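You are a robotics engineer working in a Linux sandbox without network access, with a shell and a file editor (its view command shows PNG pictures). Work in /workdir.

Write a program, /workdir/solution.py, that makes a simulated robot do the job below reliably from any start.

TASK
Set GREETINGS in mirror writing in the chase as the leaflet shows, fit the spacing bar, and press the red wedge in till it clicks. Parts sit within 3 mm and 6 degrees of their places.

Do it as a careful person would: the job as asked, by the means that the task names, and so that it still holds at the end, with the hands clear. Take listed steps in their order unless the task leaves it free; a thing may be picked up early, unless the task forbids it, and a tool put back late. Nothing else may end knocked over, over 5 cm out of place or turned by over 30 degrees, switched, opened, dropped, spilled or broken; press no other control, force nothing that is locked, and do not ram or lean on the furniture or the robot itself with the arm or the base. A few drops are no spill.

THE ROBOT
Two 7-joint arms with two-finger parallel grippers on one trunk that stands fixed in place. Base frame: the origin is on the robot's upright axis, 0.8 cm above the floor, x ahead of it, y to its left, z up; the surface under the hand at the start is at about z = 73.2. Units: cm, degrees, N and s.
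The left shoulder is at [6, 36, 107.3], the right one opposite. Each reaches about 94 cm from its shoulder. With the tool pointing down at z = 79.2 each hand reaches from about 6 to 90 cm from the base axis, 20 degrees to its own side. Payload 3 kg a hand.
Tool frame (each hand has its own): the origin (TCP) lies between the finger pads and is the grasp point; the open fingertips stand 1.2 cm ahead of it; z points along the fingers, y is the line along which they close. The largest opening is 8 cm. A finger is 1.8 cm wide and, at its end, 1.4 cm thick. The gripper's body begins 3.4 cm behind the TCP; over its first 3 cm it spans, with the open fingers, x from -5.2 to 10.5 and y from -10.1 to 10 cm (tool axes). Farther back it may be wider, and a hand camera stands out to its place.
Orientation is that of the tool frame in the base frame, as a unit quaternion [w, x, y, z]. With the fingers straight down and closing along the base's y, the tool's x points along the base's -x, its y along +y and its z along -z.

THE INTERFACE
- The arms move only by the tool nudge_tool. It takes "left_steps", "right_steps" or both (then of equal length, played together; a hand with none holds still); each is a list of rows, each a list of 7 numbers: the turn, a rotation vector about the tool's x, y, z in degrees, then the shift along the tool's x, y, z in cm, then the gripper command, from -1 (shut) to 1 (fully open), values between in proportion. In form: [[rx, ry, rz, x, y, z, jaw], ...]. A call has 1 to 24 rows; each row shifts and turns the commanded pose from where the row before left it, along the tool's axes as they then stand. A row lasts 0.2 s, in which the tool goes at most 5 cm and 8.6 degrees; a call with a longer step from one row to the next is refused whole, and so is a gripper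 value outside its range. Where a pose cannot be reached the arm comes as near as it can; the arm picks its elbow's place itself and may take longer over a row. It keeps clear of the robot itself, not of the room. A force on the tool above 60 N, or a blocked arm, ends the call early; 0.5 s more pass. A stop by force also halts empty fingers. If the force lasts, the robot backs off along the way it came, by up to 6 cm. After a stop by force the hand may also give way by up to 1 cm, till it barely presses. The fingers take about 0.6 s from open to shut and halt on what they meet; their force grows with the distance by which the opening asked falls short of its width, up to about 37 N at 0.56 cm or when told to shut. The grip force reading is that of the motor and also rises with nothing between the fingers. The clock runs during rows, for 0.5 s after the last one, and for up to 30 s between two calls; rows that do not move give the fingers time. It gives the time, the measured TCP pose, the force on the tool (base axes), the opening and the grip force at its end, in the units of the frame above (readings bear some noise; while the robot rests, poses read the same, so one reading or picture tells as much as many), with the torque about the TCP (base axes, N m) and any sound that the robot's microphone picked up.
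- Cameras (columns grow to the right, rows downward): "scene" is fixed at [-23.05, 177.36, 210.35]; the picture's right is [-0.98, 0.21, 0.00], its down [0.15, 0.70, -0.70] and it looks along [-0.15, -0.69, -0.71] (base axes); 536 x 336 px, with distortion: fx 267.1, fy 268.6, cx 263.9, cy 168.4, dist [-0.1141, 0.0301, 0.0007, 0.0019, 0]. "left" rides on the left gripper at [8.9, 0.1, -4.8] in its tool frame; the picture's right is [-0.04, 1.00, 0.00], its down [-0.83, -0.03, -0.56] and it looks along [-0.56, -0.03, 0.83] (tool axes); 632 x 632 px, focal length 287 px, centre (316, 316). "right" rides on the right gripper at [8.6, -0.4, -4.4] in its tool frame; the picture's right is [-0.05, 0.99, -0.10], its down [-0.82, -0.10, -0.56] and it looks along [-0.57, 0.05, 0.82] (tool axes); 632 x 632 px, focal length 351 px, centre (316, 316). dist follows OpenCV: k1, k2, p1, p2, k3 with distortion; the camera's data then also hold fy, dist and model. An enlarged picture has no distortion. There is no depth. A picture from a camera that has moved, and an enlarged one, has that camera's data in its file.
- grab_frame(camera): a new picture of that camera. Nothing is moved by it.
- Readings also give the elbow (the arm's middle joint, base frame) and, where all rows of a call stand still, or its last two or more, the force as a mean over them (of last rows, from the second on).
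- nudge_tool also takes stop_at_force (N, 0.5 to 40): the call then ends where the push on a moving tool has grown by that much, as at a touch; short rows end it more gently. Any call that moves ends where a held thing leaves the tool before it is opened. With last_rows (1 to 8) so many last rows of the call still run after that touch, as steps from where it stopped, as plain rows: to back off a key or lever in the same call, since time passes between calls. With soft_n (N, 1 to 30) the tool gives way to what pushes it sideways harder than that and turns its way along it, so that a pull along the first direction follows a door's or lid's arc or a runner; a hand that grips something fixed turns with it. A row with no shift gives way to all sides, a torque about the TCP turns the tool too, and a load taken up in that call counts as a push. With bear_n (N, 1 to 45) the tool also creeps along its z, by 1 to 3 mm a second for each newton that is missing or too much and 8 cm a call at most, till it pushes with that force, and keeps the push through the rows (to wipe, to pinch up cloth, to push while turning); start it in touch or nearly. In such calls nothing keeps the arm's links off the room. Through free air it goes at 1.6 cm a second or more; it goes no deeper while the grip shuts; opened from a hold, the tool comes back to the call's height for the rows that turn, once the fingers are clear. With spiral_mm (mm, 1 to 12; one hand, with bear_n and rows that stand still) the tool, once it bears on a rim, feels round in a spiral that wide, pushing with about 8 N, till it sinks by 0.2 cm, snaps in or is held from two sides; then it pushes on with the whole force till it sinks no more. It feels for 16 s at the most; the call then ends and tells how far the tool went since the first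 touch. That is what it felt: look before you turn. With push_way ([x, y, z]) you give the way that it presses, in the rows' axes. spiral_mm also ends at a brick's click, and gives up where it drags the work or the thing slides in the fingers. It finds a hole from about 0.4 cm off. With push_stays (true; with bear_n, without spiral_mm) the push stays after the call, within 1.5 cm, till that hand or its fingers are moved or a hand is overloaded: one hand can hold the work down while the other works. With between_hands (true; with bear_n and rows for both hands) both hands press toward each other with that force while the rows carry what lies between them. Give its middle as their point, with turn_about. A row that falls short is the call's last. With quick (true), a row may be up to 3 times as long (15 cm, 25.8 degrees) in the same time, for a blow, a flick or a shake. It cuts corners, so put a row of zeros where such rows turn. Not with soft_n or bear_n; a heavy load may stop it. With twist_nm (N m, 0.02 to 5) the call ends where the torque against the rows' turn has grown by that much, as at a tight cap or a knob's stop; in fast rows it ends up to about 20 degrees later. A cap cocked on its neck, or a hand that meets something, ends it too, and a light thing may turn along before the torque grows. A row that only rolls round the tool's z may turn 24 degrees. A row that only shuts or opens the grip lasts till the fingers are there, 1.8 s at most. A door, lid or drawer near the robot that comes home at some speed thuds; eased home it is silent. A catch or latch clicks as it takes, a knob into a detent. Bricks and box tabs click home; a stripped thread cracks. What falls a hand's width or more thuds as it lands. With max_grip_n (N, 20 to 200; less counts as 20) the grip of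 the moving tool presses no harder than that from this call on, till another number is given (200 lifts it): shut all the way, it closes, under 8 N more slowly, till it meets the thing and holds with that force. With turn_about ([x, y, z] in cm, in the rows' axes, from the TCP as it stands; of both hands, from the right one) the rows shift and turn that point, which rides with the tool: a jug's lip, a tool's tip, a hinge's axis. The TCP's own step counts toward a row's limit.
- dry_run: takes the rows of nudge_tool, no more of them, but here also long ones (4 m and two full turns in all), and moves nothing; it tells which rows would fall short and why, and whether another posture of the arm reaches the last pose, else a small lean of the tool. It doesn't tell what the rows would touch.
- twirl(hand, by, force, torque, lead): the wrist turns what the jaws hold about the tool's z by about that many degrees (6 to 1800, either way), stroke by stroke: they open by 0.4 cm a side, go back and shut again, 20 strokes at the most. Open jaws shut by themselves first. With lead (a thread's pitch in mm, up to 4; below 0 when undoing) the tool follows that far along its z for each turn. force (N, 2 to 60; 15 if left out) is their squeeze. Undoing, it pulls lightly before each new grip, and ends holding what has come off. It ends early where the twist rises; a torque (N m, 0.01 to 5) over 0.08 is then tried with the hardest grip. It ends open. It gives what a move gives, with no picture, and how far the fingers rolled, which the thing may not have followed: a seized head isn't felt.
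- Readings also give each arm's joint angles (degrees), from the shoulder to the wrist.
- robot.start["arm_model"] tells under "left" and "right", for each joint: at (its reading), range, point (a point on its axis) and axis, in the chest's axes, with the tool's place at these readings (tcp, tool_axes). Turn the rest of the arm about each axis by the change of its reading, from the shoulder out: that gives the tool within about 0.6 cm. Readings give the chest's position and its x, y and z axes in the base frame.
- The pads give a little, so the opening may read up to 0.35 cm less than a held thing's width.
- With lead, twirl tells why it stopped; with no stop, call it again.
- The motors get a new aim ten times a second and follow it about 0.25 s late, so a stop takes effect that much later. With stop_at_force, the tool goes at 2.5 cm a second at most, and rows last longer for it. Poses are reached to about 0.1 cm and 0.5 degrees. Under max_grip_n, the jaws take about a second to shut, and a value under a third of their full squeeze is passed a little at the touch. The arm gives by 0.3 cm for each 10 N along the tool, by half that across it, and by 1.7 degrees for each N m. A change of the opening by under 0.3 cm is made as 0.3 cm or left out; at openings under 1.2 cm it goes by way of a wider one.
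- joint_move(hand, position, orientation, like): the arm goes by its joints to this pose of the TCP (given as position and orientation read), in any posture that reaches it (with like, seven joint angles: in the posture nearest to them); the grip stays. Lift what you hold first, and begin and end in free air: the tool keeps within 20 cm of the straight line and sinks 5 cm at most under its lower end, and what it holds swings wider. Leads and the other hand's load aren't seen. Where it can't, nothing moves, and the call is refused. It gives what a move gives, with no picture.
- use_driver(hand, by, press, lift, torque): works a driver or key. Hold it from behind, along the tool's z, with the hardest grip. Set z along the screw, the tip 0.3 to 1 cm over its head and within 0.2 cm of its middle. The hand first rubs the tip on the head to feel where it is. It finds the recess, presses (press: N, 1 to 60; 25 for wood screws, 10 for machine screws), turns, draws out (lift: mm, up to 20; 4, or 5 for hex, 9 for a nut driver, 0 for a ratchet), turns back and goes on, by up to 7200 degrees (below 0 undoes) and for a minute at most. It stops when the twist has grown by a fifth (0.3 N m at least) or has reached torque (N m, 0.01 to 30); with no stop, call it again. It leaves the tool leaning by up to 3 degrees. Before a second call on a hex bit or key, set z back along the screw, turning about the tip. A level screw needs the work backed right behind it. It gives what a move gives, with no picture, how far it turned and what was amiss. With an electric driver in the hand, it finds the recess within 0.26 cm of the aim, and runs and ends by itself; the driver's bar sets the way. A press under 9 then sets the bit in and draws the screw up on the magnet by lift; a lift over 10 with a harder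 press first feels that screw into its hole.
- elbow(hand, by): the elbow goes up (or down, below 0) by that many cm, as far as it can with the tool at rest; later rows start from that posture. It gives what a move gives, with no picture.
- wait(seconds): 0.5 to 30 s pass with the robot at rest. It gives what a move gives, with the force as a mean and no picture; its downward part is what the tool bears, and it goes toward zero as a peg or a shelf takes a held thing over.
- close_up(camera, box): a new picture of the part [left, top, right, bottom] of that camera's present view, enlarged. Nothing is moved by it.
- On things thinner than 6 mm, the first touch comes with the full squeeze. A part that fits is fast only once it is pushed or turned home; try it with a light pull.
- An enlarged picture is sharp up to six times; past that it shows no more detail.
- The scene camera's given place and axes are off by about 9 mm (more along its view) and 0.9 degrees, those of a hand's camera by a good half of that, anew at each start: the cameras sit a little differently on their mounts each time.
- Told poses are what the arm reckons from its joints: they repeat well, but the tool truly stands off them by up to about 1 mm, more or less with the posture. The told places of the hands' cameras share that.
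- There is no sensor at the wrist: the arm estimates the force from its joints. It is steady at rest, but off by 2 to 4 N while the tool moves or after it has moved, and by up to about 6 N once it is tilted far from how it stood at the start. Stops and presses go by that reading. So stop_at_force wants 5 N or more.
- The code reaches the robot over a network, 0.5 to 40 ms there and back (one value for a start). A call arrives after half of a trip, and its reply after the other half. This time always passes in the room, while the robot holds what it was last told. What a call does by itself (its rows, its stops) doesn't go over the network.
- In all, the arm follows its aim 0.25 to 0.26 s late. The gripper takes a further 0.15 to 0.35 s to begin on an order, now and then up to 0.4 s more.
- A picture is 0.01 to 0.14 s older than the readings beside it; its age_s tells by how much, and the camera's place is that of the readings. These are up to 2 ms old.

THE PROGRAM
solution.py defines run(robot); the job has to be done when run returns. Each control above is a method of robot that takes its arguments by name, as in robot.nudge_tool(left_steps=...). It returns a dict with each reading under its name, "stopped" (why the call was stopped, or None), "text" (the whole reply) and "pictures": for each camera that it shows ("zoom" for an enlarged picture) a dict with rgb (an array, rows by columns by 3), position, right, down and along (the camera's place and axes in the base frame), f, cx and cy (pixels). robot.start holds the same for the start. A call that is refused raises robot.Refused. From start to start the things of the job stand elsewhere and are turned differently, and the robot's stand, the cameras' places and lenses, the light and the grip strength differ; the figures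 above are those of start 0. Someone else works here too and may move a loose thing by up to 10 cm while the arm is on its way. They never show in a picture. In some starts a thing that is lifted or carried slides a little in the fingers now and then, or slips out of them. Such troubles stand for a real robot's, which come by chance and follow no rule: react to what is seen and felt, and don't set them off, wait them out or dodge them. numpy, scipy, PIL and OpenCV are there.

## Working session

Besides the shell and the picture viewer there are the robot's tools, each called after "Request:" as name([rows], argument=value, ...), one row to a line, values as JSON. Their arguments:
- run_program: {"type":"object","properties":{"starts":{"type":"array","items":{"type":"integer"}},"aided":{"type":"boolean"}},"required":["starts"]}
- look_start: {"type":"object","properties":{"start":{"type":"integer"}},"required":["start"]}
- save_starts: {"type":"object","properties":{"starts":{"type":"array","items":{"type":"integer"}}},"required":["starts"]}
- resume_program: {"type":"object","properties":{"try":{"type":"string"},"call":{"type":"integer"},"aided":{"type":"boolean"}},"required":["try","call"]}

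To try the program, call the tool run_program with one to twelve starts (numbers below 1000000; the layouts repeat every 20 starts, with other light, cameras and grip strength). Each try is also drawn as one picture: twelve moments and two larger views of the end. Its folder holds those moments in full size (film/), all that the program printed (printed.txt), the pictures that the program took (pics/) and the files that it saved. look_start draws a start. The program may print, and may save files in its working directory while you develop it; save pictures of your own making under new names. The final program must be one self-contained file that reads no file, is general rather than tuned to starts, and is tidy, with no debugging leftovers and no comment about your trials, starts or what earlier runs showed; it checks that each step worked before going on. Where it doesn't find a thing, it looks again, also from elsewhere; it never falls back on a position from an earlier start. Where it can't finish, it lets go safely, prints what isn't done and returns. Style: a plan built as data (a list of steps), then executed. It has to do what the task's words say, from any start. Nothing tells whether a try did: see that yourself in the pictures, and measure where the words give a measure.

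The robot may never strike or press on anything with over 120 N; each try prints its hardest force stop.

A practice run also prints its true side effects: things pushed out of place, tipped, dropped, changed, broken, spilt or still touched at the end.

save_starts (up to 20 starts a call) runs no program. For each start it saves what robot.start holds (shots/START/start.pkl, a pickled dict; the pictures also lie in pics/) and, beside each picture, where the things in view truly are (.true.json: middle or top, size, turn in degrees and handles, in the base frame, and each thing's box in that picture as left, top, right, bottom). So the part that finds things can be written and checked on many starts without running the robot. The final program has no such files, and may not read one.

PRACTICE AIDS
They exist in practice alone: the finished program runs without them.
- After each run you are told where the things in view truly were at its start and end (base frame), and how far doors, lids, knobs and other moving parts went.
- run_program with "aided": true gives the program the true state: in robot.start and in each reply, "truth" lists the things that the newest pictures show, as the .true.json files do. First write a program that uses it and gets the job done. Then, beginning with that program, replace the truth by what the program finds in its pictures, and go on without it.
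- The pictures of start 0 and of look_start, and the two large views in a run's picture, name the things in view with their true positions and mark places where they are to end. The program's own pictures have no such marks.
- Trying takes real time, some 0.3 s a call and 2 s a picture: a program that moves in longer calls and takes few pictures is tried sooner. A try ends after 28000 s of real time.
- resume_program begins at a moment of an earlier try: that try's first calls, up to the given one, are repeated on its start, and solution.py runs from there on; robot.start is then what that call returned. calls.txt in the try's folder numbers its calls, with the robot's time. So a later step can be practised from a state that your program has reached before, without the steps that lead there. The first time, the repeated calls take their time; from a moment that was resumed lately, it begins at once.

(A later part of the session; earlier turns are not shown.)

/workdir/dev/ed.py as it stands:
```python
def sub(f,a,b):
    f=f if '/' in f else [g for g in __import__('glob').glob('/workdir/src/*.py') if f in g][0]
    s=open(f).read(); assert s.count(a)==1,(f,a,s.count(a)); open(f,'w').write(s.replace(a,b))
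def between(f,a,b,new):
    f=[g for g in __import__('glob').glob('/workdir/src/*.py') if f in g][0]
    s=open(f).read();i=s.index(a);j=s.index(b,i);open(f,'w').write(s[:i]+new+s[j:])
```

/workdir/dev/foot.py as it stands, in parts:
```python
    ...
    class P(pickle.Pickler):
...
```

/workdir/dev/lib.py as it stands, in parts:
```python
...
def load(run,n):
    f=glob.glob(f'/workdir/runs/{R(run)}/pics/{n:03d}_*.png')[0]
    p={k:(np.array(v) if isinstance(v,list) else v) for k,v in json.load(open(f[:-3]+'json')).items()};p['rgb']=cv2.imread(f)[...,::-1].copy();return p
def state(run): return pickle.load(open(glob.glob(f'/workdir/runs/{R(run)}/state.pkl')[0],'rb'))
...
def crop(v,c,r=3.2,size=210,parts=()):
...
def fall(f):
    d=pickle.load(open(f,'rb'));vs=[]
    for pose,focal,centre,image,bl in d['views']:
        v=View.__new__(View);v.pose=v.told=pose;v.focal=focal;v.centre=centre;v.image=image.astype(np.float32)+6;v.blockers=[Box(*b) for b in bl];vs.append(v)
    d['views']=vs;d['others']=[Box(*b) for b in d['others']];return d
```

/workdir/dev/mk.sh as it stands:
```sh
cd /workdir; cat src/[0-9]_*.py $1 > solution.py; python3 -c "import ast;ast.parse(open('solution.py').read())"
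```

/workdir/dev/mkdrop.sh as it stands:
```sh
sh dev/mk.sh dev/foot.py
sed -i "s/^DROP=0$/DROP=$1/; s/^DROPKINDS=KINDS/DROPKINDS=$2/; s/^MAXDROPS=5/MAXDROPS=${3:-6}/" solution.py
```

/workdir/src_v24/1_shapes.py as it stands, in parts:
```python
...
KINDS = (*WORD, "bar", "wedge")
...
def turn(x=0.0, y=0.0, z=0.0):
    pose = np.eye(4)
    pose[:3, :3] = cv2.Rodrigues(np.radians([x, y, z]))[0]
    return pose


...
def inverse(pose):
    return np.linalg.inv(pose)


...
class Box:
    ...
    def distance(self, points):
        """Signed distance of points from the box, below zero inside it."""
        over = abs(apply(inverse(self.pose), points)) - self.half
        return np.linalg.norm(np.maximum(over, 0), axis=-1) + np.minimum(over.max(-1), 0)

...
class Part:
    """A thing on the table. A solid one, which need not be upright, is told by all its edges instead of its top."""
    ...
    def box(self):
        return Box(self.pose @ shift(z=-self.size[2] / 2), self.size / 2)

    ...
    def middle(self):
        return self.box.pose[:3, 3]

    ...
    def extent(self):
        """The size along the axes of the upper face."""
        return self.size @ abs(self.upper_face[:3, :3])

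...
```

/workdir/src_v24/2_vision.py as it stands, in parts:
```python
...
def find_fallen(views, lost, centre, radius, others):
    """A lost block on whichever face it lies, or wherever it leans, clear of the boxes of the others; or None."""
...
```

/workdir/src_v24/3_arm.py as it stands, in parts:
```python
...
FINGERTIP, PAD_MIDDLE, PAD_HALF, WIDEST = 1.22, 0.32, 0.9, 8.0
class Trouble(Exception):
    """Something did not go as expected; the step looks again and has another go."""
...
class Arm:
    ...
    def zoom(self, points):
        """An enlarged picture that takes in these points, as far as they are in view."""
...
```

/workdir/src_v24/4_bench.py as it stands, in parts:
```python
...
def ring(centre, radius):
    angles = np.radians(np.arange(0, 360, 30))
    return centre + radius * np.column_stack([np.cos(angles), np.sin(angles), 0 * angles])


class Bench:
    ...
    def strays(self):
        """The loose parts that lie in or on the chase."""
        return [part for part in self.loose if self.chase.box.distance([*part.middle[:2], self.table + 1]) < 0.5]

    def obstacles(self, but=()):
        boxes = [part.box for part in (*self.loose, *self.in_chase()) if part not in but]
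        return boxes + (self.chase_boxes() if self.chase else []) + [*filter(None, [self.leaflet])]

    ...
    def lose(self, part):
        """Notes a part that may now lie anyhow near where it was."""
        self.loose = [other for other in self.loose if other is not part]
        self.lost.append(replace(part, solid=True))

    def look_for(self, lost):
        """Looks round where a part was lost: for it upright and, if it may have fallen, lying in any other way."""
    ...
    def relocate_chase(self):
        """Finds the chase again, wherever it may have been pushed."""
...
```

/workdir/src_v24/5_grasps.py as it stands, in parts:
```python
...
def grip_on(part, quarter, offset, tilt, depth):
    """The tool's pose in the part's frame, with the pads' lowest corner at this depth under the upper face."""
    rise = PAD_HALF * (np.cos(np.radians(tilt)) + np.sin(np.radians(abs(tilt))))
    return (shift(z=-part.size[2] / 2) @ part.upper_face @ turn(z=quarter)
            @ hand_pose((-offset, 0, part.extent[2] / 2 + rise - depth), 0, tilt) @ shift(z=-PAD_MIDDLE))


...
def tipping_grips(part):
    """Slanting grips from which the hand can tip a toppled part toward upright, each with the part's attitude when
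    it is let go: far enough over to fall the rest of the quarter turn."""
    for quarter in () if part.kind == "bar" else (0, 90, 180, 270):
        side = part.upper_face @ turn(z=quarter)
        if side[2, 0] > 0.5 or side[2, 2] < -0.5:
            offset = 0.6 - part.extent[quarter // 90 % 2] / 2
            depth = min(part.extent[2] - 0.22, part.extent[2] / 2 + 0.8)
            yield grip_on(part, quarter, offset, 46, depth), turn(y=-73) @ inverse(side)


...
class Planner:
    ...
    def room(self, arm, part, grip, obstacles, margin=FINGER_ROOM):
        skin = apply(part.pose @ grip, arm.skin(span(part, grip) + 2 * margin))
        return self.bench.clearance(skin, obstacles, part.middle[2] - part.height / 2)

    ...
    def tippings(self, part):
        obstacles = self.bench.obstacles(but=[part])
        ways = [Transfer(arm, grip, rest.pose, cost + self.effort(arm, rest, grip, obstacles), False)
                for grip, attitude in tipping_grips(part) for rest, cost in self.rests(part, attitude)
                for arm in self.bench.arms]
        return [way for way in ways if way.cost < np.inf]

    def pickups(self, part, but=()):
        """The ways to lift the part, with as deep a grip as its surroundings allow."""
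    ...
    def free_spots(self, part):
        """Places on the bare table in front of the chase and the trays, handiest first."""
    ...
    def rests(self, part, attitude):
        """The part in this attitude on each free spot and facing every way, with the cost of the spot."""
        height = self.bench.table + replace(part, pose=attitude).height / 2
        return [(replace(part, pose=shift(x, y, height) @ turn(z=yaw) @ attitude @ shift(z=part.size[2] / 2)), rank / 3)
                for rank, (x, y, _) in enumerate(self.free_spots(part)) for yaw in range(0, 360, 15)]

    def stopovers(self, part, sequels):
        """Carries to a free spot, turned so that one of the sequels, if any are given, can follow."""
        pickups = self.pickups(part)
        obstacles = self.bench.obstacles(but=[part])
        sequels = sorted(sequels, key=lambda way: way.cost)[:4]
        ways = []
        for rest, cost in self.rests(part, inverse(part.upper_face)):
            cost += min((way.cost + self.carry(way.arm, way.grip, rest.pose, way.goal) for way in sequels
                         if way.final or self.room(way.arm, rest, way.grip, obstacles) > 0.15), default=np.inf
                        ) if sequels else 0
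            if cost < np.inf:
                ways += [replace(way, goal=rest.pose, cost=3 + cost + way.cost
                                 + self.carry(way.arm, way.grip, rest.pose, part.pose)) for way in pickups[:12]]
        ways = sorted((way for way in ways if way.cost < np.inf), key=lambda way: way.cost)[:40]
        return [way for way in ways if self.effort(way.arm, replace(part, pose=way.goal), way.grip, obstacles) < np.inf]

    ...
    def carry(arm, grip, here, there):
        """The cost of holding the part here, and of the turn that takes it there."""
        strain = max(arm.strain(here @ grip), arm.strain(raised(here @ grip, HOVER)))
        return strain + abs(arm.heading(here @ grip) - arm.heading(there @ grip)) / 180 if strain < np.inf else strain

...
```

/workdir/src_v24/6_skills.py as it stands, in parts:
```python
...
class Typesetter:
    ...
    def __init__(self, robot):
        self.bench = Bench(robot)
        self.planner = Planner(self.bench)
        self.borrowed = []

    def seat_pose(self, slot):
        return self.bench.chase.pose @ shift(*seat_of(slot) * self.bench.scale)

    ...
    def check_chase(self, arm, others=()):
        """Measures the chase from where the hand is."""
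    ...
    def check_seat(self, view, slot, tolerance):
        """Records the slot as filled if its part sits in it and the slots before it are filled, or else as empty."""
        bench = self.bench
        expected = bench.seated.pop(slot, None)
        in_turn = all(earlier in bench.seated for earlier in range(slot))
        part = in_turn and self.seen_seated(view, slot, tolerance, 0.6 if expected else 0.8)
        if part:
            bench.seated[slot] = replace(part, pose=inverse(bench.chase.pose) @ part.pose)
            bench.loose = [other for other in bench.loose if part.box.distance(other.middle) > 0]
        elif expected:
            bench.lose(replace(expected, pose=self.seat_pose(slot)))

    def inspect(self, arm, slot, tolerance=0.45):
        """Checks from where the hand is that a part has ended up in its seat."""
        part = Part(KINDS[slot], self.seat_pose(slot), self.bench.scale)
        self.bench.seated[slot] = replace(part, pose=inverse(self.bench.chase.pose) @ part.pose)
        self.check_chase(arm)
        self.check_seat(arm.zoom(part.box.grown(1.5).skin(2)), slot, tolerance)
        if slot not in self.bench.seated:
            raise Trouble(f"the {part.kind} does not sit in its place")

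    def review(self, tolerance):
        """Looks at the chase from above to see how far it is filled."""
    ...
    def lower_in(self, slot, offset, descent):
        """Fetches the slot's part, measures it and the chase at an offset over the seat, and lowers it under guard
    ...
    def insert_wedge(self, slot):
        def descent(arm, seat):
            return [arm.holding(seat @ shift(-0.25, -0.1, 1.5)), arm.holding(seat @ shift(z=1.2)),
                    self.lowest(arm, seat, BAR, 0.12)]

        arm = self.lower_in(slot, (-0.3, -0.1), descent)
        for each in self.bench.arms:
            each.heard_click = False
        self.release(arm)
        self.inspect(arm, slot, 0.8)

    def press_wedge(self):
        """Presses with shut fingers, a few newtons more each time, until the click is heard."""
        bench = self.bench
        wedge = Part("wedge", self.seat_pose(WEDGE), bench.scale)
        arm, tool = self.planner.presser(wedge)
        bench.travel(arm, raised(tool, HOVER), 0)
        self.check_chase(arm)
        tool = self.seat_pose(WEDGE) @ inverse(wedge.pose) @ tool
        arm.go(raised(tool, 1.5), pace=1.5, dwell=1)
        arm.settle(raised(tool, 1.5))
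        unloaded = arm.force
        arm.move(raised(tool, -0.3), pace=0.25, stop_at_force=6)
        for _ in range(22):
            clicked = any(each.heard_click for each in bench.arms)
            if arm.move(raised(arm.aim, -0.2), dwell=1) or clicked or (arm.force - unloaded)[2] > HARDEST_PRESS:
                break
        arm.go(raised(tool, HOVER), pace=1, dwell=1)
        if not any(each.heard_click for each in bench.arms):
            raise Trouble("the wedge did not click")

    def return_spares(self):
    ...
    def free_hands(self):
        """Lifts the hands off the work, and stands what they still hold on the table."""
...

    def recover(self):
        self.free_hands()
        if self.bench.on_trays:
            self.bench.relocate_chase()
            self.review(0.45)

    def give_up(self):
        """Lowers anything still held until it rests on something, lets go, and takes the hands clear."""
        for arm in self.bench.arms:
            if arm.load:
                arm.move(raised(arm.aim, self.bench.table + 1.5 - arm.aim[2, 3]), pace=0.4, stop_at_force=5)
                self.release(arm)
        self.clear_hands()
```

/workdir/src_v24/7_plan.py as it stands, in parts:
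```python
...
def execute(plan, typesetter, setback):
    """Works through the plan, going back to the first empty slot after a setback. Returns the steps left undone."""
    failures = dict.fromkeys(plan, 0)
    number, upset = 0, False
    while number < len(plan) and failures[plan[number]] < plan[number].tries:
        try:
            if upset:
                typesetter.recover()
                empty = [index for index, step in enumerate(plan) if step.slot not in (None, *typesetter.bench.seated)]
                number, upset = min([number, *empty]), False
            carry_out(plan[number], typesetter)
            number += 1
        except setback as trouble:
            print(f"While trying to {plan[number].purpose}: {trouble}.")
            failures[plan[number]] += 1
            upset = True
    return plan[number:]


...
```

Request:
run_program(starts=[106,107,108,109,110,111,112,113], aided=true)

```text
start 106: the program ran to its end; ended at 1070 s after 588 calls; force stops 0; side effects: none; picture: runs/025_start106/film.png
truly, at the start (base frame, cm): type chase middle [69.6, -16.6, 74.1], turned -99.0 degrees; letter g block middle [71.7, 10.1, 74.8], turned -2.0 degrees; letter r block middle [77.4, 2.8, 74.8], turned 87.0 degrees; letter e block middle [72.6, 20.6, 74.8], turned -10.0 degrees; letter e block middle [79.1, 9.5, 74.8], turned 34.0 degrees; letter t block middle [76.7, 14.9, 74.8], turned 58.0 degrees; letter i block middle [83.1, 5.5, 74.8], turned -132.0 degrees; letter n block middle [77.2, 21.1, 74.8], turned 100.0 degrees; letter g block middle [83.4, 16.1, 74.8], turned -43.0 degrees; letter s block middle [72.4, 3.3, 74.8], turned -87.0 degrees; spacing bar middle [70.9, -45.0, 74.6], turned 162.0 degrees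; red wedge middle [67.7, -36.8, 74.7], turned 101.0 degrees; letter o block middle [71.4, 14.9, 74.9], turned -89.0 degrees; furniture tray middle [70.9, -42.0, 73.6], turned -104.0 degrees; type tray middle [78.1, 12.3, 73.6], turned -89.0 degrees; letter l block middle [84.6, 20.4, 74.7], turned -91.0 degrees
truly, at the end (base frame, cm): type chase middle [69.6, -16.6, 74.1], turned -99.0 degrees; letter g block middle [67.0, -26.3, 75.2], turned -100.0 degrees; letter r block middle [67.4, -23.7, 75.2], turned -99.0 degrees; letter e block middle [67.8, -21.4, 75.2], turned -99.0 degrees; letter e block middle [68.1, -19.3, 75.2], turned -99.0 degrees; letter t block middle [68.5, -17.1, 75.2], turned -99.0 degrees; letter i block middle [68.8, -15.4, 75.2], turned -99.0 degrees; letter n block middle [69.1, -13.3, 75.2], turned -99.0 degrees; letter g block middle [69.6, -10.5, 75.2], turned -99.0 degrees; letter s block middle [70.0, -8.0, 75.2], turned -99.0 degrees; spacing bar middle [71.3, -16.8, 75.0], turned 80.0 degrees; red wedge middle [70.4, -6.0, 75.1], turned 80.0 degrees; red t-shirt middle [67.1, -78.0, 77.1], its own corners (two of the hem, then the upper outer ends) [[66.1, -74.5, 73.8], [64.5, -76.7, 73.8], [68.0, -85.7, 73.7], [61.7, -67.4, 73.7]], the middle of its top edge [70.8, -73.3, 73.8], 20% lying open; shirt basket middle [66.7, -77.9, 75.7], turned -97.0 degrees; furniture tray middle [70.9, -42.0, 73.6], turned -104.0 degrees
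While trying to set letter 1, G: the G slipped out of the fingers.
While trying to set letter 2, R: the R slipped out of the fingers.
While trying to set letter 3, E: the E slipped out of the fingers.
While trying to set letter 7, N: the N slipped out of the fingers.
Done: the type is set, the bar is in and the wedge has clicked.

start 107: the program ran to its end; ended at 909 s after 532 calls; force stops 0; side effects: none; picture: runs/025_start107/film.png
truly, at the start (base frame, cm): type chase middle [68.9, -19.9, 75.0], turned -104.0 degrees; letter g block middle [66.4, 20.2, 75.7], turned 68.0 degrees; letter r block middle [60.7, 6.3, 75.7], turned 145.0 degrees; letter e block middle [66.0, 11.7, 75.7], turned 128.0 degrees; letter e block middle [68.3, 8.4, 75.7], turned -43.0 degrees; letter t block middle [68.6, 3.2, 75.7], turned 38.0 degrees; letter i block middle [73.0, 4.2, 75.7], turned 114.0 degrees; letter n block middle [71.3, 14.9, 75.7], turned 32.0 degrees; letter g block middle [61.9, 1.2, 75.7], turned -77.0 degrees; letter s block middle [58.7, 18.2, 75.7], turned 23.0 degrees; spacing bar middle [67.0, -49.8, 75.5], turned 171.0 degrees; red wedge middle [63.1, -45.6, 75.6], turned 51.0 degrees; letter l block middle [73.5, 19.4, 75.8], turned -91.0 degrees; letter o block middle [60.4, 13.7, 75.7], turned -89.0 degrees; type tray middle [67.0, 11.0, 74.6], turned -89.0 degrees; letter a block middle [73.6, 8.3, 75.8], turned 94.0 degrees
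truly, at the end (base frame, cm): type chase middle [68.9, -19.9, 75.0], turned -104.0 degrees; letter g block middle [69.4, -14.4, 76.0], turned -104.0 degrees; letter r block middle [66.3, -26.2, 76.0], turned -104.0 degrees; letter e block middle [67.4, -22.3, 76.0], turned -104.0 degrees; letter e block middle [66.9, -24.2, 76.0], turned -104.0 degrees; letter t block middle [67.9, -20.3, 76.0], turned -104.0 degrees; letter i block middle [68.3, -18.7, 76.0], turned -104.0 degrees; letter n block middle [68.7, -16.9, 76.0], turned -104.0 degrees; letter g block middle [65.8, -28.6, 76.0], turned -104.0 degrees; letter s block middle [69.9, -12.1, 76.0], turned -104.0 degrees; spacing bar middle [70.4, -20.2, 75.9], turned -104.0 degrees; red wedge middle [70.4, -10.3, 75.9], turned 76.0 degrees; red t-shirt middle [63.0, -83.2, 78.1], its own corners (two of the hem, then the upper outer ends) [[61.8, -79.8, 74.7], [60.3, -82.1, 74.7], [64.4, -90.8, 74.7], [56.8, -73.0, 74.7]], the middle of its top edge [66.3, -78.1, 74.7], 20% lying open; shirt basket middle [62.6, -83.1, 76.5], turned -92.0 degrees; furniture tray middle [66.5, -47.8, 74.6], turned -111.0 degrees
While trying to set letter 2, R: the R slipped out of the fingers.
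While trying to set letter 5, T: the T slipped out of the fingers.
While trying to set letter 6, I: the I slipped out of the fingers.
Done: the type is set, the bar is in and the wedge has clicked.

start 108: the program ran to its end; ended at 842 s after 449 calls; force stops 0; side effects: none; picture: runs/025_start108/film.png
truly, at the start (base frame, cm): type chase middle [75.1, 2.3, 73.9], turned -100.0 degrees; letter g block middle [61.8, 42.0, 74.6], turned 142.0 degrees; letter r block middle [64.9, 35.4, 74.6], turned -168.0 degrees; letter e block middle [65.5, 29.4, 74.6], turned 47.0 degrees; letter e block middle [56.1, 38.0, 74.6], turned 139.0 degrees; letter t block middle [59.8, 27.6, 74.6], turned -165.0 degrees; letter i block middle [74.1, 27.5, 74.6], turned -166.0 degrees; letter n block middle [68.2, 39.9, 74.6], turned 154.0 degrees; letter g block middle [64.4, 21.4, 74.6], turned -93.0 degrees; letter s block middle [69.2, 25.6, 74.6], turned -133.0 degrees; spacing bar middle [81.7, -30.0, 74.4], turned -168.0 degrees; red wedge middle [75.8, -24.5, 74.5], turned -180.0 degrees; letter o block middle [58.0, 32.4, 74.6], turned -62.0 degrees; letter l block middle [67.3, 44.2, 74.6], turned -64.0 degrees; type tray middle [65.5, 33.0, 73.5], turned -62.0 degrees; letter a block middle [73.0, 33.6, 74.6], turned 121.0 degrees
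truly, at the end (base frame, cm): type chase middle [75.2, 2.3, 73.9], turned -101.0 degrees; letter g block middle [75.4, 7.9, 74.9], turned -101.0 degrees; letter r block middle [73.0, -4.3, 74.9], turned -101.0 degrees; letter e block middle [73.4, -2.2, 74.9], turned -101.0 degrees; letter e block middle [73.8, -0.3, 74.9], turned -101.0 degrees; letter t block middle [74.2, 1.8, 74.9], turned -101.0 degrees; letter i block middle [74.5, 3.4, 74.9], turned 79.0 degrees; letter n block middle [74.9, 5.3, 74.9], turned -101.0 degrees; letter g block middle [72.6, -6.8, 74.9], turned -101.0 degrees; letter s block middle [75.8, 10.2, 74.9], turned -101.0 degrees; spacing bar middle [76.8, 2.0, 74.8], turned -101.0 degrees; red wedge middle [76.2, 12.2, 74.8], turned 78.0 degrees; red t-shirt middle [89.0, -58.8, 77.0], its own corners (two of the hem, then the upper outer ends) [[86.8, -55.9, 73.7], [86.1, -58.5, 73.7], [92.6, -65.6, 73.6], [80.1, -50.9, 73.6]], the middle of its top edge [90.7, -53.0, 73.7], 20% lying open; type tray middle [65.5, 33.0, 73.5], turned -62.0 degrees; shirt basket middle [88.6, -58.9, 75.8], turned -75.0 degrees
While trying to set letter 1, G: the G slipped out of the fingers.
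While trying to set letter 3, E: the E slipped out of the fingers.
While trying to set letter 5, T: the T slipped out of the fingers.
While trying to put the red wedge in its gap: the wedge slipped out of the fingers.
Done: the type is set, the bar is in and the wedge has clicked.

start 109: the program ran to its end; ended at 1218 s after 656 calls; force stops 0; side effects: none; picture: runs/025_start109/film.png
truly, at the start (base frame, cm): type chase middle [76.2, -18.0, 75.0], turned -73.0 degrees; letter g block middle [82.0, 15.9, 75.7], turned -32.0 degrees; letter r block middle [69.0, 9.9, 75.7], turned -4.0 degrees; letter e block middle [74.0, 13.8, 75.7], turned 19.0 degrees; letter e block middle [68.2, 19.8, 75.7], turned 84.0 degrees; letter t block middle [76.2, 3.7, 75.7], turned 122.0 degrees; letter i block middle [82.8, 6.0, 75.7], turned -61.0 degrees; letter n block middle [68.8, 2.8, 75.7], turned -35.0 degrees; letter g block middle [74.2, 21.4, 75.7], turned -28.0 degrees; letter s block middle [74.1, 7.9, 75.7], turned 77.0 degrees; spacing bar middle [81.8, -47.0, 75.5], turned -153.0 degrees; red wedge middle [76.2, -44.2, 75.6], turned 127.0 degrees; letter o block middle [68.5, 14.8, 75.7], turned -84.0 degrees; type tray middle [75.2, 12.6, 74.5], turned -84.0 degrees; letter l block middle [80.6, 22.1, 75.7], turned -86.0 degrees; letter a block middle [81.9, 10.3, 75.6], turned 99.0 degrees
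truly, at the end (base frame, cm): type chase middle [76.3, -18.0, 75.0], turned -74.0 degrees; letter g block middle [73.8, -12.5, 76.1], turned -74.0 degrees; letter r block middle [77.4, -25.4, 76.1], turned -74.0 degrees; letter e block middle [76.8, -23.2, 76.1], turned -74.0 degrees; letter e block middle [76.2, -21.1, 76.1], turned -74.0 degrees; letter t block middle [75.6, -19.0, 76.1], turned -74.0 degrees; letter i block middle [75.1, -17.3, 76.1], turned -74.0 degrees; letter n block middle [74.5, -15.2, 76.1], turned -74.0 degrees; letter g block middle [78.2, -28.0, 76.1], turned -74.0 degrees; letter s block middle [73.0, -9.9, 76.1], turned -74.0 degrees; spacing bar middle [78.1, -17.6, 76.0], turned -74.0 degrees; red wedge middle [72.5, -8.0, 76.0], turned 107.0 degrees; red t-shirt middle [81.9, -78.9, 78.0], its own corners (two of the hem, then the upper outer ends) [[80.2, -75.7, 74.7], [79.0, -78.2, 74.7], [84.3, -86.3, 74.6], [74.4, -69.6, 74.6]], the middle of its top edge [84.5, -73.5, 74.6], 20% lying open; shirt basket middle [81.4, -78.9, 76.5], turned -85.0 degrees; furniture tray middle [80.4, -44.4, 74.5], turned -63.0 degrees
While trying to set letter 1, G: the G slipped out of the fingers.
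While trying to set letter 3, E: the E slipped out of the fingers.
While trying to set letter 5, T: the T slipped out of the fingers.
While trying to set letter 6, I: the I slipped out of the fingers.
While trying to set letter 7, N: the N slipped out of the fingers.
While trying to set letter 8, G: the G slipped out of the fingers.
While trying to set letter 9, S: the S slipped out of the fingers.
Done: the type is set, the bar is in and the wedge has clicked.

start 110: the program ran to its end; ended at 2824 s after 1146 calls; force stops 0; side effects: none; picture: runs/025_start110/film.png
truly, at the start (base frame, cm): type chase middle [66.3, -18.1, 75.6], turned -69.0 degrees; letter g block middle [67.1, 20.7, 76.3], turned -113.0 degrees; letter r block middle [66.9, 5.1, 76.3], turned -158.0 degrees; letter e block middle [71.6, 6.5, 76.3], turned 112.0 degrees; letter e block middle [60.2, 18.1, 76.3], turned -145.0 degrees; letter t block middle [69.9, 10.7, 76.3], turned -19.0 degrees; letter i block middle [79.3, 9.3, 76.3], turned 88.0 degrees; letter n block middle [72.4, 19.7, 76.3], turned 174.0 degrees; letter g block middle [63.5, 9.7, 76.3], turned 86.0 degrees; letter s block middle [67.2, 14.8, 76.3], turned -121.0 degrees; spacing bar middle [74.6, -44.1, 76.1], turned -166.0 degrees; red wedge middle [72.4, -38.8, 76.1], turned -47.0 degrees; letter o block middle [61.7, 13.8, 76.3], turned -65.0 degrees; furniture tray middle [75.1, -42.6, 75.1], turned -90.0 degrees; letter l block middle [71.2, 24.3, 76.3], turned -67.0 degrees; type tray middle [68.8, 14.0, 75.1], turned -65.0 degrees
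truly, at the end (base frame, cm): type chase middle [66.3, -18.1, 75.6], turned -69.0 degrees; letter g block middle [63.4, -13.0, 76.6], turned -69.0 degrees; letter r block middle [68.0, -25.1, 76.6], turned -69.0 degrees; letter e block middle [67.2, -23.0, 76.6], turned -69.0 degrees; letter e block middle [66.5, -21.1, 76.6], turned -69.0 degrees; letter t block middle [65.7, -19.1, 76.6], turned -69.0 degrees; letter i block middle [65.1, -17.5, 76.6], turned 111.0 degrees; letter n block middle [64.4, -15.6, 76.6], turned -69.0 degrees; letter g block middle [68.9, -27.5, 76.6], turned -69.0 degrees; letter s block middle [62.5, -10.7, 76.6], turned -69.0 degrees; spacing bar middle [67.9, -17.5, 76.5], turned 111.0 degrees; red wedge middle [68.4, -27.8, 78.8], turned -56.0 degrees; red t-shirt middle [77.8, -79.8, 78.6], its own corners (two of the hem, then the upper outer ends) [[76.1, -76.6, 75.3], [75.0, -79.1, 75.3], [80.3, -87.1, 75.2], [70.2, -70.5, 75.2]], the middle of its top edge [80.4, -74.4, 75.3], 20% lying open; shirt basket middle [77.4, -79.8, 77.1], turned -85.0 degrees; furniture tray middle [75.1, -42.6, 75.1], turned -90.0 degrees
While trying to set letter 6, I: the I slipped out of the fingers.
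While trying to set letter 7, N: the N slipped out of the fingers.
While trying to put the red wedge in its gap: the wedge slipped out of the fingers.
While trying to set letter 1, G: not to be found: G, wedge.
While trying to set letter 1, G: not to be found: G.
While trying to set letter 1, G: not to be found: G.
While trying to set letter 1, G: not to be found: G, wedge.
While trying to set letter 1, G: not to be found: G, wedge.
While trying to set letter 1, G: not to be found: G.
While trying to set letter 1, G: not to be found: G.
While trying to set letter 1, G: not to be found: G.
Not done: set letter 1, G; set letter 2, R; set letter 3, E; set letter 4, E; set letter 5, T; set letter 6, I; set letter 7, N; set letter 8, G; set letter 9, S; fit the spacing bar; put the red wedge in its gap; press the wedge in till it clicks; put back any spare letter that was moved; check that every part sits in its place; take the hands clear.

start 111: the program ran to its end; ended at 657 s after 397 calls; force stops 0; side effects: none; picture: runs/025_start111/film.png
truly, at the start (base frame, cm): type chase middle [63.6, -5.5, 75.5], turned -75.0 degrees; letter g block middle [56.3, 22.5, 76.1], turned 153.0 degrees; letter r block middle [64.1, 27.5, 76.1], turned 99.0 degrees; letter e block middle [64.5, 17.7, 76.1], turned 36.0 degrees; letter e block middle [55.0, 35.7, 76.1], turned 162.0 degrees; letter t block middle [70.8, 31.1, 76.1], turned 105.0 degrees; letter i block middle [71.0, 20.8, 76.1], turned 100.0 degrees; letter n block middle [58.1, 17.1, 76.1], turned -9.0 degrees; letter g block middle [60.2, 38.4, 76.1], turned 73.0 degrees; letter s block middle [61.7, 32.1, 76.1], turned 130.0 degrees; spacing bar middle [71.2, -33.7, 76.0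], turned -142.0 degrees; red wedge middle [64.4, -31.2, 76.0], turned 133.0 degrees; letter o block middle [55.4, 30.3, 76.1], turned -81.0 degrees; type tray middle [63.3, 28.3, 75.0], turned -81.0 degrees; letter a block middle [71.1, 26.4, 76.2], turned 102.0 degrees; letter l block middle [69.1, 38.7, 76.2], turned -83.0 degrees
truly, at the end (base frame, cm): type chase middle [63.6, -5.5, 75.5], turned -75.0 degrees; letter g block middle [65.3, -15.3, 76.6], turned -75.0 degrees; letter r block middle [64.7, -12.8, 76.6], turned -75.0 degrees; letter e block middle [64.1, -10.6, 76.6], turned -75.0 degrees; letter e block middle [63.5, -8.5, 76.6], turned -75.0 degrees; letter t block middle [62.9, -6.4, 76.6], turned -75.0 degrees; letter i block middle [62.5, -4.7, 76.6], turned 105.0 degrees; letter n block middle [61.9, -2.7, 76.6], turned -75.0 degrees; letter g block middle [61.2, 0.0, 76.6], turned -75.0 degrees; letter s block middle [60.5, 2.4, 76.6], turned -75.0 degrees; spacing bar middle [65.3, -5.0, 76.4], turned -75.0 degrees; red wedge middle [60.0, 4.4, 76.5], turned 106.0 degrees; red t-shirt middle [75.4, -65.9, 78.5], its own corners (two of the hem, then the upper outer ends) [[73.6, -62.7, 75.2], [72.5, -65.2, 75.2], [78.1, -73.1, 75.1], [67.6, -56.8, 75.1]], the middle of its top edge [77.9, -60.4, 75.1], 20% lying open; shirt basket middle [75.0, -65.9, 77.1], turned -83.0 degrees; furniture tray middle [70.0, -32.3, 75.0], turned -62.0 degrees; type tray middle [63.3, 28.3, 75.0], turned -81.0 degrees
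While trying to set letter 3, E: the E slipped out of the fingers.
While trying to set letter 7, N: the N slipped out of the fingers.
Done: the type is set, the bar is in and the wedge has clicked.

start 112: the program ran to its end; ended at 1011 s after 411 calls; force stops 0; side effects: none; picture: runs/025_start112/film.png
truly, at the start (base frame, cm): type chase middle [56.1, -14.7, 74.1], turned -136.0 degrees; letter g block middle [57.3, 27.2, 74.7], turned -69.0 degrees; letter r block middle [54.1, 8.3, 74.7], turned -99.0 degrees; letter e block middle [59.6, 22.9, 74.7], turned -39.0 degrees; letter e block middle [61.2, 17.4, 74.7], turned -3.0 degrees; letter t block middle [60.4, 10.8, 74.7], turned 111.0 degrees; letter i block middle [68.1, 12.1, 74.7], turned 130.0 degrees; letter n block middle [67.8, 23.4, 74.7], turned -141.0 degrees; letter g block middle [53.9, 12.5, 74.7], turned -84.0 degrees; letter s block middle [50.9, 27.3, 74.7], turned 10.0 degrees; spacing bar middle [59.9, -40.0, 74.6], turned -179.0 degrees; red wedge middle [57.9, -36.2, 74.6], turned 131.0 degrees; letter o block middle [52.8, 20.0, 74.9], turned -75.0 degrees; type leaflet middle [86.4, -12.8, 86.5], turned -91.0 degrees; letter l block middle [65.3, 29.6, 74.7], turned -77.0 degrees; type tray middle [60.6, 19.0, 73.7], turned -75.0 degrees
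truly, at the end (base frame, cm): type chase middle [56.0, -14.6, 74.1], turned -136.0 degrees; letter g block middle [48.8, -20.4, 75.1], turned -136.0 degrees; letter r block middle [50.5, -18.7, 75.1], turned -136.0 degrees; letter e block middle [52.1, -17.2, 75.1], turned -136.0 degrees; letter e block middle [53.5, -15.8, 75.1], turned -136.0 degrees; letter t block middle [55.0, -14.4, 75.1], turned -136.0 degrees; letter i block middle [65.1, 7.6, 74.5], turned -75.0 degrees; letter n block middle [67.8, 23.4, 74.7], turned -141.0 degrees; letter g block middle [51.4, -7.4, 74.4], turned -115.0 degrees; letter s block middle [50.9, 27.3, 74.7], turned 10.0 degrees; spacing bar middle [59.9, -40.0, 74.6], turned -179.0 degrees; red wedge middle [57.9, -36.2, 74.6], turned 131.0 degrees; red t-shirt middle [58.0, -74.9, 77.2], its own corners (two of the hem, then the upper outer ends) [[56.7, -71.5, 73.8], [55.2, -73.8, 73.8], [59.4, -82.5, 73.8], [51.7, -64.7, 73.8]], the middle of its top edge [61.3, -69.9, 73.8], 20% lying open; shirt basket middle [57.5, -74.9, 75.8], turned -93.0 degrees; furniture tray middle [60.5, -37.7, 73.7], turned -77.0 degrees
While trying to set letter 1, G: the G slipped out of the fingers.
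While trying to set letter 5, T: the T slipped out of the fingers.
While trying to set letter 6, I: the I slipped out of the fingers.
While trying to set letter 6, I: neither hand can get a grip on the I.
While trying to set letter 6, I: neither hand can get a grip on the I.
While trying to set letter 6, I: neither hand can get a grip on the I.
While trying to set letter 6, I: neither hand can get a grip on the I.
While trying to set letter 6, I: neither hand can get a grip on the I.
While trying to set letter 6, I: not to be found: I.
While trying to set letter 6, I: neither hand can get a grip on the I.
Not done: set letter 6, I; set letter 7, N; set letter 8, G; set letter 9, S; fit the spacing bar; put the red wedge in its gap; press the wedge in till it clicks; put back any spare letter that was moved; check that every part sits in its place; take the hands clear.

start 113: the program ran to its end; ended at 788 s after 462 calls; force stops 0; side effects: none; picture: runs/025_start113/film.png
truly, at the start (base frame, cm): type chase middle [71.6, -19.2, 74.5], turned -80.0 degrees; letter g block middle [74.6, 21.0, 75.2], turned -78.0 degrees; letter r block middle [58.8, 15.7, 75.2], turned -73.0 degrees; letter e block middle [66.5, 13.7, 75.2], turned -135.0 degrees; letter e block middle [64.1, 19.3, 75.2], turned -170.0 degrees; letter t block middle [59.6, 25.8, 75.2], turned 79.0 degrees; letter i block middle [73.4, 10.0, 75.2], turned 5.0 degrees; letter n block middle [58.7, 7.4, 75.2], turned 175.0 degrees; letter g block middle [64.8, 24.8, 75.2], turned -32.0 degrees; letter s block middle [67.9, 7.6, 75.2], turned -109.0 degrees; spacing bar middle [70.6, -43.7, 75.0], turned -2.0 degrees; red wedge middle [67.0, -39.9, 75.0], turned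 88.0 degrees; letter o block middle [59.2, 19.8, 75.2], turned -84.0 degrees; type tray middle [66.8, 17.7, 74.1], turned -84.0 degrees; letter l block middle [73.1, 27.1, 75.2], turned -86.0 degrees; letter a block middle [74.3, 15.6, 75.3], turned 99.0 degrees
truly, at the end (base frame, cm): type chase middle [71.6, -19.2, 74.5], turned -80.0 degrees; letter g block middle [72.4, -28.7, 75.5], turned -80.0 degrees; letter r block middle [71.9, -26.3, 75.5], turned -80.0 degrees; letter e block middle [71.5, -24.1, 75.5], turned -80.0 degrees; letter e block middle [71.2, -22.1, 75.5], turned -80.0 degrees; letter t block middle [70.8, -20.1, 75.5], turned -80.0 degrees; letter i block middle [70.5, -18.4, 75.5], turned -80.0 degrees; letter n block middle [70.2, -16.5, 75.5], turned -80.0 degrees; letter g block middle [69.7, -13.8, 75.5], turned -80.0 degrees; letter s block middle [69.3, -11.4, 75.5], turned -80.0 degrees; spacing bar middle [73.2, -18.9, 75.4], turned 100.0 degrees; red wedge middle [69.0, -9.5, 75.4], turned 100.0 degrees; red t-shirt middle [67.5, -76.8, 77.5], its own corners (two of the hem, then the upper outer ends) [[66.1, -73.5, 74.2], [64.7, -75.8, 74.2], [69.1, -84.4, 74.1], [60.9, -66.8, 74.1]], the middle of its top edge [70.6, -71.7, 74.2], 20% lying open; shirt basket middle [67.0, -76.8, 76.1], turned -91.0 degrees; furniture tray middle [70.0, -42.7, 74.0], turned -100.0 degrees
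While trying to set letter 1, G: the G slipped out of the fingers.
While trying to set letter 4, E: the E slipped out of the fingers.
While trying to set letter 7, N: the N slipped out of the fingers.
Done: the type is set, the bar is in and the wedge has clicked.
```

```bash
cd /workdir; awk '/put the red wedge/{f=1} f' runs/025_start110/log.txt | grep -v "barfit" | head -28 | cut -c1-150; echo; awk '/set letter 6/{f=1} f' runs/025_start112/log.txt | grep -v "SEAT [A-Z]\|barfit\|chase" | head -24 | cut -c1-150; ls runs/025_start112/*.pkl
cat > /tmp/t5.py <<'E'
exec(open('/workdir/dev/lib.py').read())
rows=[]
for run,k in (('025_start112',2),('025_start110',2)):
    f=sorted(glob.glob(f'/workdir/runs/{run}/fall*.pkl'),key=lambda f:int(f.split('fall')[1][:-4]))[k];d=fall(f);print(f,d['kind'])
    c=[65.1,7.6,74.5] if '112' in run else [68.4,-27.8,78.5]
    rows.append(np.hstack([crop(v,c,5,300) for v in (d['views']*2)[:4]]))
cv2.imwrite('/workdir/out/a.png',np.vstack(rows))
E
python3 /tmp/t5.py
```

```text
680s #393 == put the red wedge in its gap
688s #397   scan 7 w wedge truth err [ 0.04 -0.09  0.1 ] -179.8 tilt 0
696s #403  pick wedge right final q-0 tilt-0 lie0>0 cost 0.3 True [ 72.44 -38.89  77.23] w 2.98
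699s #404 DROP row 5
699s #404 TROUBLE the wedge slipped out of the fingers
710s #411   chase m0.98 v1.00 [ 66.38 -18.06  76.43] -69.38 0.00
710s #412  SEAT G 0.45 [-0.1  -0.07] 0.2 m0.47 v0.60 c0.08 OFF
710s #412 == set letter 1, G
710s #412   LOOKFOR bar True [ 67.94 -17.47  77.41]
712s #414   scan 13 REESTw T truth err [ 0.09  0.03 -0.39] -0.4 tilt 0
718s #419   LOOKFOR G True [ 63.44 -12.9   77.75]
747s #421   scan 13 ENEGRSTI G truth err [ 0.    0.01 -0.01] -0.6 tilt 0
760s #428   FALLEN G 4 [ 63.42 -12.98   1.93] lie 1 moved 0.1 truth err [ 0.02  0.02 -0.01] -0.2 tilt 0
760s #428   LOOKFOR G True [ 68.94 -27.51  77.75]
795s #430   scan 13 TIEREw R truth err [ 0.01 -0.    0.08] -0.5 tilt 0
809s #437   FALLEN G 4 None truth err [ 0.04 -0.01 -0.  ] -0.4 tilt 0
844s #439   scan 17 EERTNSGIw N truth err [ 0.07  0.   -0.39] -0.3 tilt 0
852s #441   scan 17 nothing
867s #451   scan 17 OLA O truth err [ 0.06  0.09 -0.01] 179.5 tilt 0
881s #459   scan 17 NOSIGA S truth err [-0.02 -0.08 -0.39] -0.5 tilt 0
892s #466   scan 17 nothing
901s #473   scan 17 nothing
913s #481   scan 17 ALO A truth err [ 0.12  0.08 -0.24] -0.7 tilt 0
925s #489   scan 17 EREITw wedge truth err [ 0.95  0.73 -2.71] 179.7 tilt 0
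933s #492   scan 17 OAL L truth err [-0.03  0.05 -0.2 ] -0.6 tilt 0
944s #500   scan 17 nothing
956s #508   scan 17 O O truth err [ 0.04  0.01 -0.01] 180.0 tilt 0
970s #516   scan 17 A A truth err [ 0.31  0.49 -0.25] -0.9 tilt 0

408s #221 == set letter 6, I
414s #224   scan 7 AI I truth err [ 0.1  -0.01  0.02] 0.4 tilt 0
420s #229  pick I left final q180 tilt-0 lie0>0 cost 0.8 True [68.2  12.09 75.81] w 3.09
424s #230 DROP row 4
424s #230 TROUBLE the I slipped out of the fingers
438s #239  next I 0.45 [ 0.24 -0.06] 0.6 m0.47 v0.52 c0.02 
438s #239 == set letter 6, I
438s #239   LOOKFOR I True [63.22  0.6  79.35]
449s #242   scan 13 nothing
461s #249   FALLEN I 4 [65.17  7.56  1.21] lie 111 moved 7.2 truth err [ 0.07 -0.04  0.  ] -180.0 tilt 111
461s #249 TROUBLE neither hand can get a grip on the I
503s #256  next I 0.45 [ 0.25 -0.03] -1.0 m0.49 v0.53 c0.01 
503s #256 == set letter 6, I
503s #256   LOOKFOR I True [64.78  8.51 74.11]
512s #259   scan 13 A A truth err [ 0.08  0.06 -0.07] -0.1 tilt 0
525s #266   FALLEN I 4 [65.16  7.57  1.17] lie 111 moved 1.0 truth err [ 0.06 -0.03 -0.04] -0.1 tilt 111
525s #266 TROUBLE neither hand can get a grip on the I
567s #273  next I 0.45 [-0.05 -0.04] -0.7 m0.48 v0.69 c0.01 
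567s #273 == set letter 6, I
567s #273   LOOKFOR I True [64.78  8.52 74.07]
576s #276   scan 13 A A truth err [ 0.07  0.07 -0.07] -0.1 tilt 0
588s #283   FALLEN I 4 [65.15  7.57  1.23] lie 111 moved 1.0 truth err [ 0.05 -0.03  0.03] -180.0 tilt 111
588s #283 TROUBLE neither hand can get a grip on the I
630s #290  next I 0.45 [ 0.23 -0.06] 3.3 m0.48 v0.53 c0.02 
runs/025_start112/fall198.pkl
runs/025_start112/fall249.pkl
runs/025_start112/fall266.pkl
runs/025_start112/fall283.pkl
runs/025_start112/fall300.pkl
runs/025_start112/fall317.pkl
runs/025_start112/fall334.pkl
runs/025_start112/fall409.pkl
runs/025_start112/fall76.pkl
runs/025_start112/state.pkl
/workdir/runs/025_start112/fall249.pkl I
/workdir/runs/025_start110/fall303.pkl N
```

View /workdir/out/a.png

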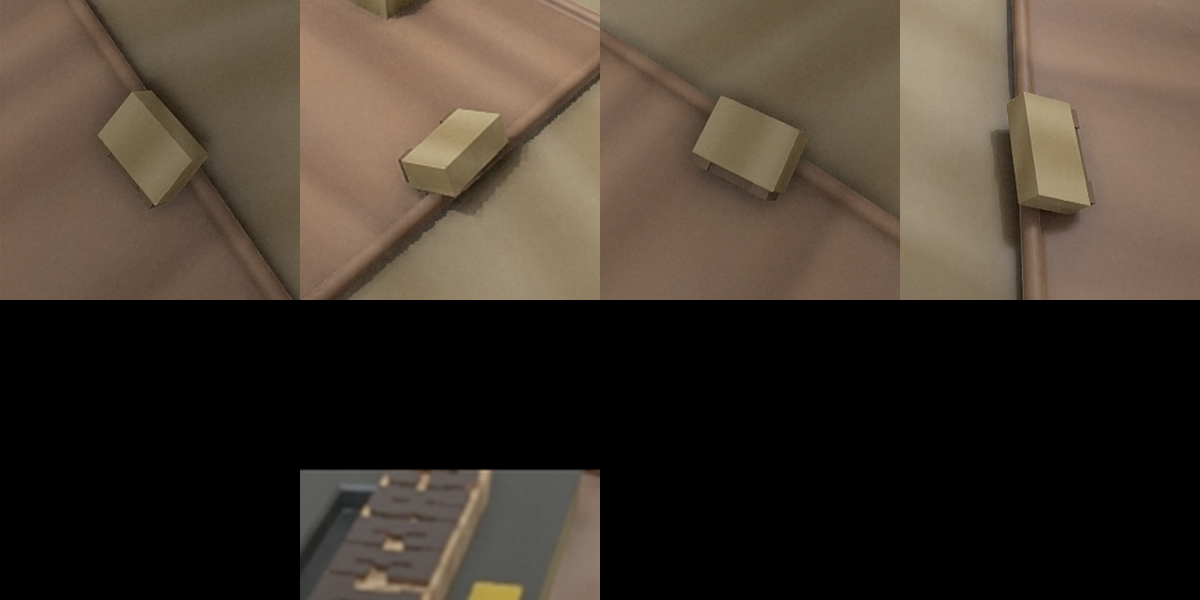

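```bash
cd /workdir; cat >> dev/lib.py <<'E'
import io,base64,zlib
class FakeRobot:
    class Refused(Exception): pass
    def dry_run(s,**k): return {'text':''}
def snap(run,call):
    S=state(run)['SNAP'];robot=FakeRobot()
    class U(pickle.Unpickler):
        def persistent_load(s,i): return robot if i=='robot' else np.ones(i,np.float32) if isinstance(i,tuple) else globals()[i]
    t=U(io.BytesIO(zlib.decompress(base64.b64decode(S[call][1])))).load();t.bench.make_way=lambda arm:None;return t
E
cat > /tmp/t6.py <<'E'
exec(open('/workdir/dev/lib.py').read())
t=snap('025_start112',239);b=t.bench;P=t.planner
if not os.path.exists('/tmp/I.pkl'):
    d=fall('/workdir/runs/025_start112/fall249.pkl');p=find_fallen(d['views'],b.lost[-1],d['centre'],10,d['others']);pickle.dump(p.pose,open('/tmp/I.pkl','wb'))
p=Part('I',pickle.load(open('/tmp/I.pkl','rb')),b.scale,True);b.loose.append(p)
print(b.table,p.middle,p.height,p.extent,P.free_spots(p))
T=P.tippings(p);print(len(T));pk=P.pickups(p);print(len(pk),[(w.arm.side,round(w.cost,1)) for w in pk[:12]])
print(len(P.stopovers(p,T)))
ob=b.obstacles(but=[p])
for w in pk[:12]:
    print([round(P.room(w.arm,r,w.grip,ob),2) for r,_ in P.rests(p,inverse(p.upper_face))[:24:4]])
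E
python3 /tmp/t6.py
```

```text
73.2979388688006 [65.17   7.564 74.503] 1.973158540989594 [2.194 3.174 1.12 ] [array([46.   , -2.   , 75.298]), array([ 44.   , -10.   ,  75.298]), array([42.   ,  4.   , 75.298]), array([42.   , 12.   , 75.298])]
96
27 [('left', np.float64(1.5)), ('right', np.float64(1.5)), ('left', np.float64(1.6)), ('right', np.float64(1.6)), ('left', np.float64(1.8)), ('right', np.float64(1.8)), ('left', np.float64(1.9)), ('left', np.float64(1.9)), ('right', np.float64(1.9)), ('right', np.float64(2.1)), ('left', np.float64(2.1)), ('right', np.float64(2.1))]
0
[np.float64(-0.34), np.float64(-0.34), np.float64(-0.34), np.float64(-0.34), np.float64(-0.34), np.float64(-0.34)]
[np.float64(-0.33), np.float64(-0.33), np.float64(-0.33), np.float64(-0.33), np.float64(-0.33), np.float64(-0.33)]
[np.float64(-0.29), np.float64(-0.29), np.float64(-0.29), np.float64(-0.29), np.float64(-0.29), np.float64(-0.29)]
[np.float64(-0.29), np.float64(-0.29), np.float64(-0.29), np.float64(-0.29), np.float64(-0.29), np.float64(-0.29)]
[np.float64(-0.23), np.float64(-0.23), np.float64(-0.23), np.float64(-0.23), np.float64(-0.23), np.float64(-0.23)]
[np.float64(-0.23), np.float64(-0.23), np.float64(-0.23), np.float64(-0.23), np.float64(-0.23), np.float64(-0.23)]
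[np.float64(-0.4), np.float64(-0.4), np.float64(-0.4), np.float64(-0.4), np.float64(-0.4), np.float64(-0.4)]
[np.float64(-0.34), np.float64(-0.34), np.float64(-0.34), np.float64(-0.34), np.float64(-0.34), np.float64(-0.34)]
[np.float64(-0.33), np.float64(-0.33), np.float64(-0.33), np.float64(-0.33), np.float64(-0.33), np.float64(-0.33)]
[np.float64(-0.34), np.float64(-0.34), np.float64(-0.34), np.float64(-0.34), np.float64(-0.34), np.float64(-0.34)]
[np.float64(-0.29), np.float64(-0.29), np.float64(-0.29), np.float64(-0.29), np.float64(-0.29), np.float64(-0.29)]
[np.float64(-0.29), np.float64(-0.29), np.float64(-0.29), np.float64(-0.29), np.float64(-0.29), np.float64(-0.29)]
```

```bash
cd /workdir; cat > /tmp/e.py <<'E'
exec(open('/workdir/dev/ed.py').read())
sub('5_','''    rise = PAD_HALF * (np.cos(np.radians(tilt)) + np.sin(np.radians(abs(tilt))))
''','''    rise = PAD_HALF * (np.cos(np.radians(tilt)) + np.sin(np.radians(abs(tilt))))
    depth = min(depth, part.extent[2] - 0.22)
''')
sub('5_','''            depth = min(part.extent[2] - 0.22, part.extent[2] / 2 + 0.8)
            yield grip_on(part, quarter, offset, 46, depth), turn(y=-73) @ inverse(side)
''','''            yield grip_on(part, quarter, offset, 46, part.extent[2] / 2 + 0.8), turn(y=-73) @ inverse(side)
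''')
sub('5_','''            cost += min((way.cost + self.carry(way.arm, way.grip, rest.pose, way.goal) for way in sequels
                         if way.final or self.room(way.arm, rest, way.grip, obstacles) > 0.15), default=np.inf
                        ) if sequels else 0
''','''            onward = [way.cost + self.carry(way.arm, way.grip, rest.pose, way.goal) for way in sequels
                      if way.final or self.room(way.arm, rest, way.grip, obstacles) > 0.15]
            cost += min(onward, default=np.inf if sequels else 0)
''')
sub('4_','''    def obstacles(self, but=()):
''','''    def covered(self, point):
        return any(part.middle[2] > point[2] and part.box.distance(point) < 1.5 for part in self.loose)

    def obstacles(self, but=()):
''')
sub('6_','''        """Records the slot as filled if its part sits in it and the slots before it are filled, or else as empty."""
''','''        """Records the slot as filled if its part sits in it and the slots before it are filled, or else as empty.
        Under a fallen part, it is taken to be as it was."""
''')
sub('6_','''        elif expected:
            bench.lose(''','''        elif expected and in_turn and bench.covered(self.seat_pose(slot)[:3, 3]):
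            bench.seated[slot] = expected
        elif expected:
            bench.lose(''')
sub('6_','''        self.check_chase(arm)
        view = arm.zoom(ring(bench.chase.place, 12))
''','''        self.check_chase(arm, bench.strays())
        view = arm.zoom(ring(bench.chase.place, 12))
''')
sub('6_','''        self.borrowed = []
''','''        self.borrowed = []
        self.locked = False
''')
sub('6_','''        if not any(each.heard_click for each in bench.arms):
            raise Trouble("the wedge did not click")
''','''        self.locked = any(each.heard_click for each in bench.arms)
        if not self.locked:
            raise Trouble("the wedge did not click")
''')
between('6_','    def recover(self):','    def give_up','''    def recover(self):
        """Frees the hands, finds the chase and what has slipped, and returns the slots that are to be filled."""
        bench, lost_before = self.bench, list(self.bench.lost)
        self.free_hands()
        if bench.on_trays:
            bench.relocate_chase()
            for slipped in [part for part in bench.lost if part not in lost_before]:
                bench.look_for(slipped)
            self.review(0.45)
        return [slot for slot in range(len(KINDS)) if slot not in bench.seated and not self.locked]

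''')
sub('7_','''                typesetter.recover()
                empty = [index for index, step in enumerate(plan) if step.slot not in (None, *typesetter.bench.seated)]
                number, upset = min([number, *empty]), False
''','''                empty = typesetter.recover()
                number = next((index for index, step in enumerate(plan[:number]) if step.slot in empty), number)
                upset = False
''')
E
python3 /tmp/e.py; python3 /tmp/t6.py | head -5; cat dev/resume.py
```

```text
73.2979388688006 [65.17   7.564 74.503] 1.973158540989594 [2.194 3.174 1.12 ] [array([46.   , -2.   , 75.298]), array([ 44.   , -10.   ,  75.298]), array([42.   ,  4.   , 75.298]), array([42.   , 12.   , 75.298])]
96
114 [('right', np.float64(0.2)), ('left', np.float64(0.2)), ('right', np.float64(0.3)), ('left', np.float64(0.3)), ('left', np.float64(0.4)), ('right', np.float64(0.4)), ('left', np.float64(0.5)), ('right', np.float64(0.5)), ('right', np.float64(0.5)), ('right', np.float64(0.6)), ('left', np.float64(0.6)), ('left', np.float64(0.6))]
40
[np.float64(0.22), np.float64(0.22), np.float64(0.22), np.float64(0.22), np.float64(0.22), np.float64(0.22)]
import sys,pickle,glob,os
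os.system('sh /workdir/dev/mk.sh dev/foot.py')
S=pickle.load(open(glob.glob(f'/workdir/runs/{sys.argv[1]}/state.pkl')[0],'rb'))
open('/workdir/solution.py','a').write(f"RESUME={S['SNAP'][int(sys.argv[2])]!r}\n"+(open(sys.argv[3]).read() if sys.argv[3:] else ''))
```

```bash
cd /workdir; cat > /tmp/e.py <<'E'
exec(open('/workdir/dev/ed.py').read())
sub('6_','''        arm = self.lower_in(slot, (-0.3, -0.1), descent)
        for each in self.bench.arms:
            each.heard_click = False
''','''        for each in self.bench.arms:
            each.heard_click = False
        arm = self.lower_in(slot, (-0.3, -0.1), descent)
''')
E
python3 /tmp/e.py; sh dev/mkdrop.sh 0.4 'LETTERS+("wedge",)' 7
```

```text
(no output)
```

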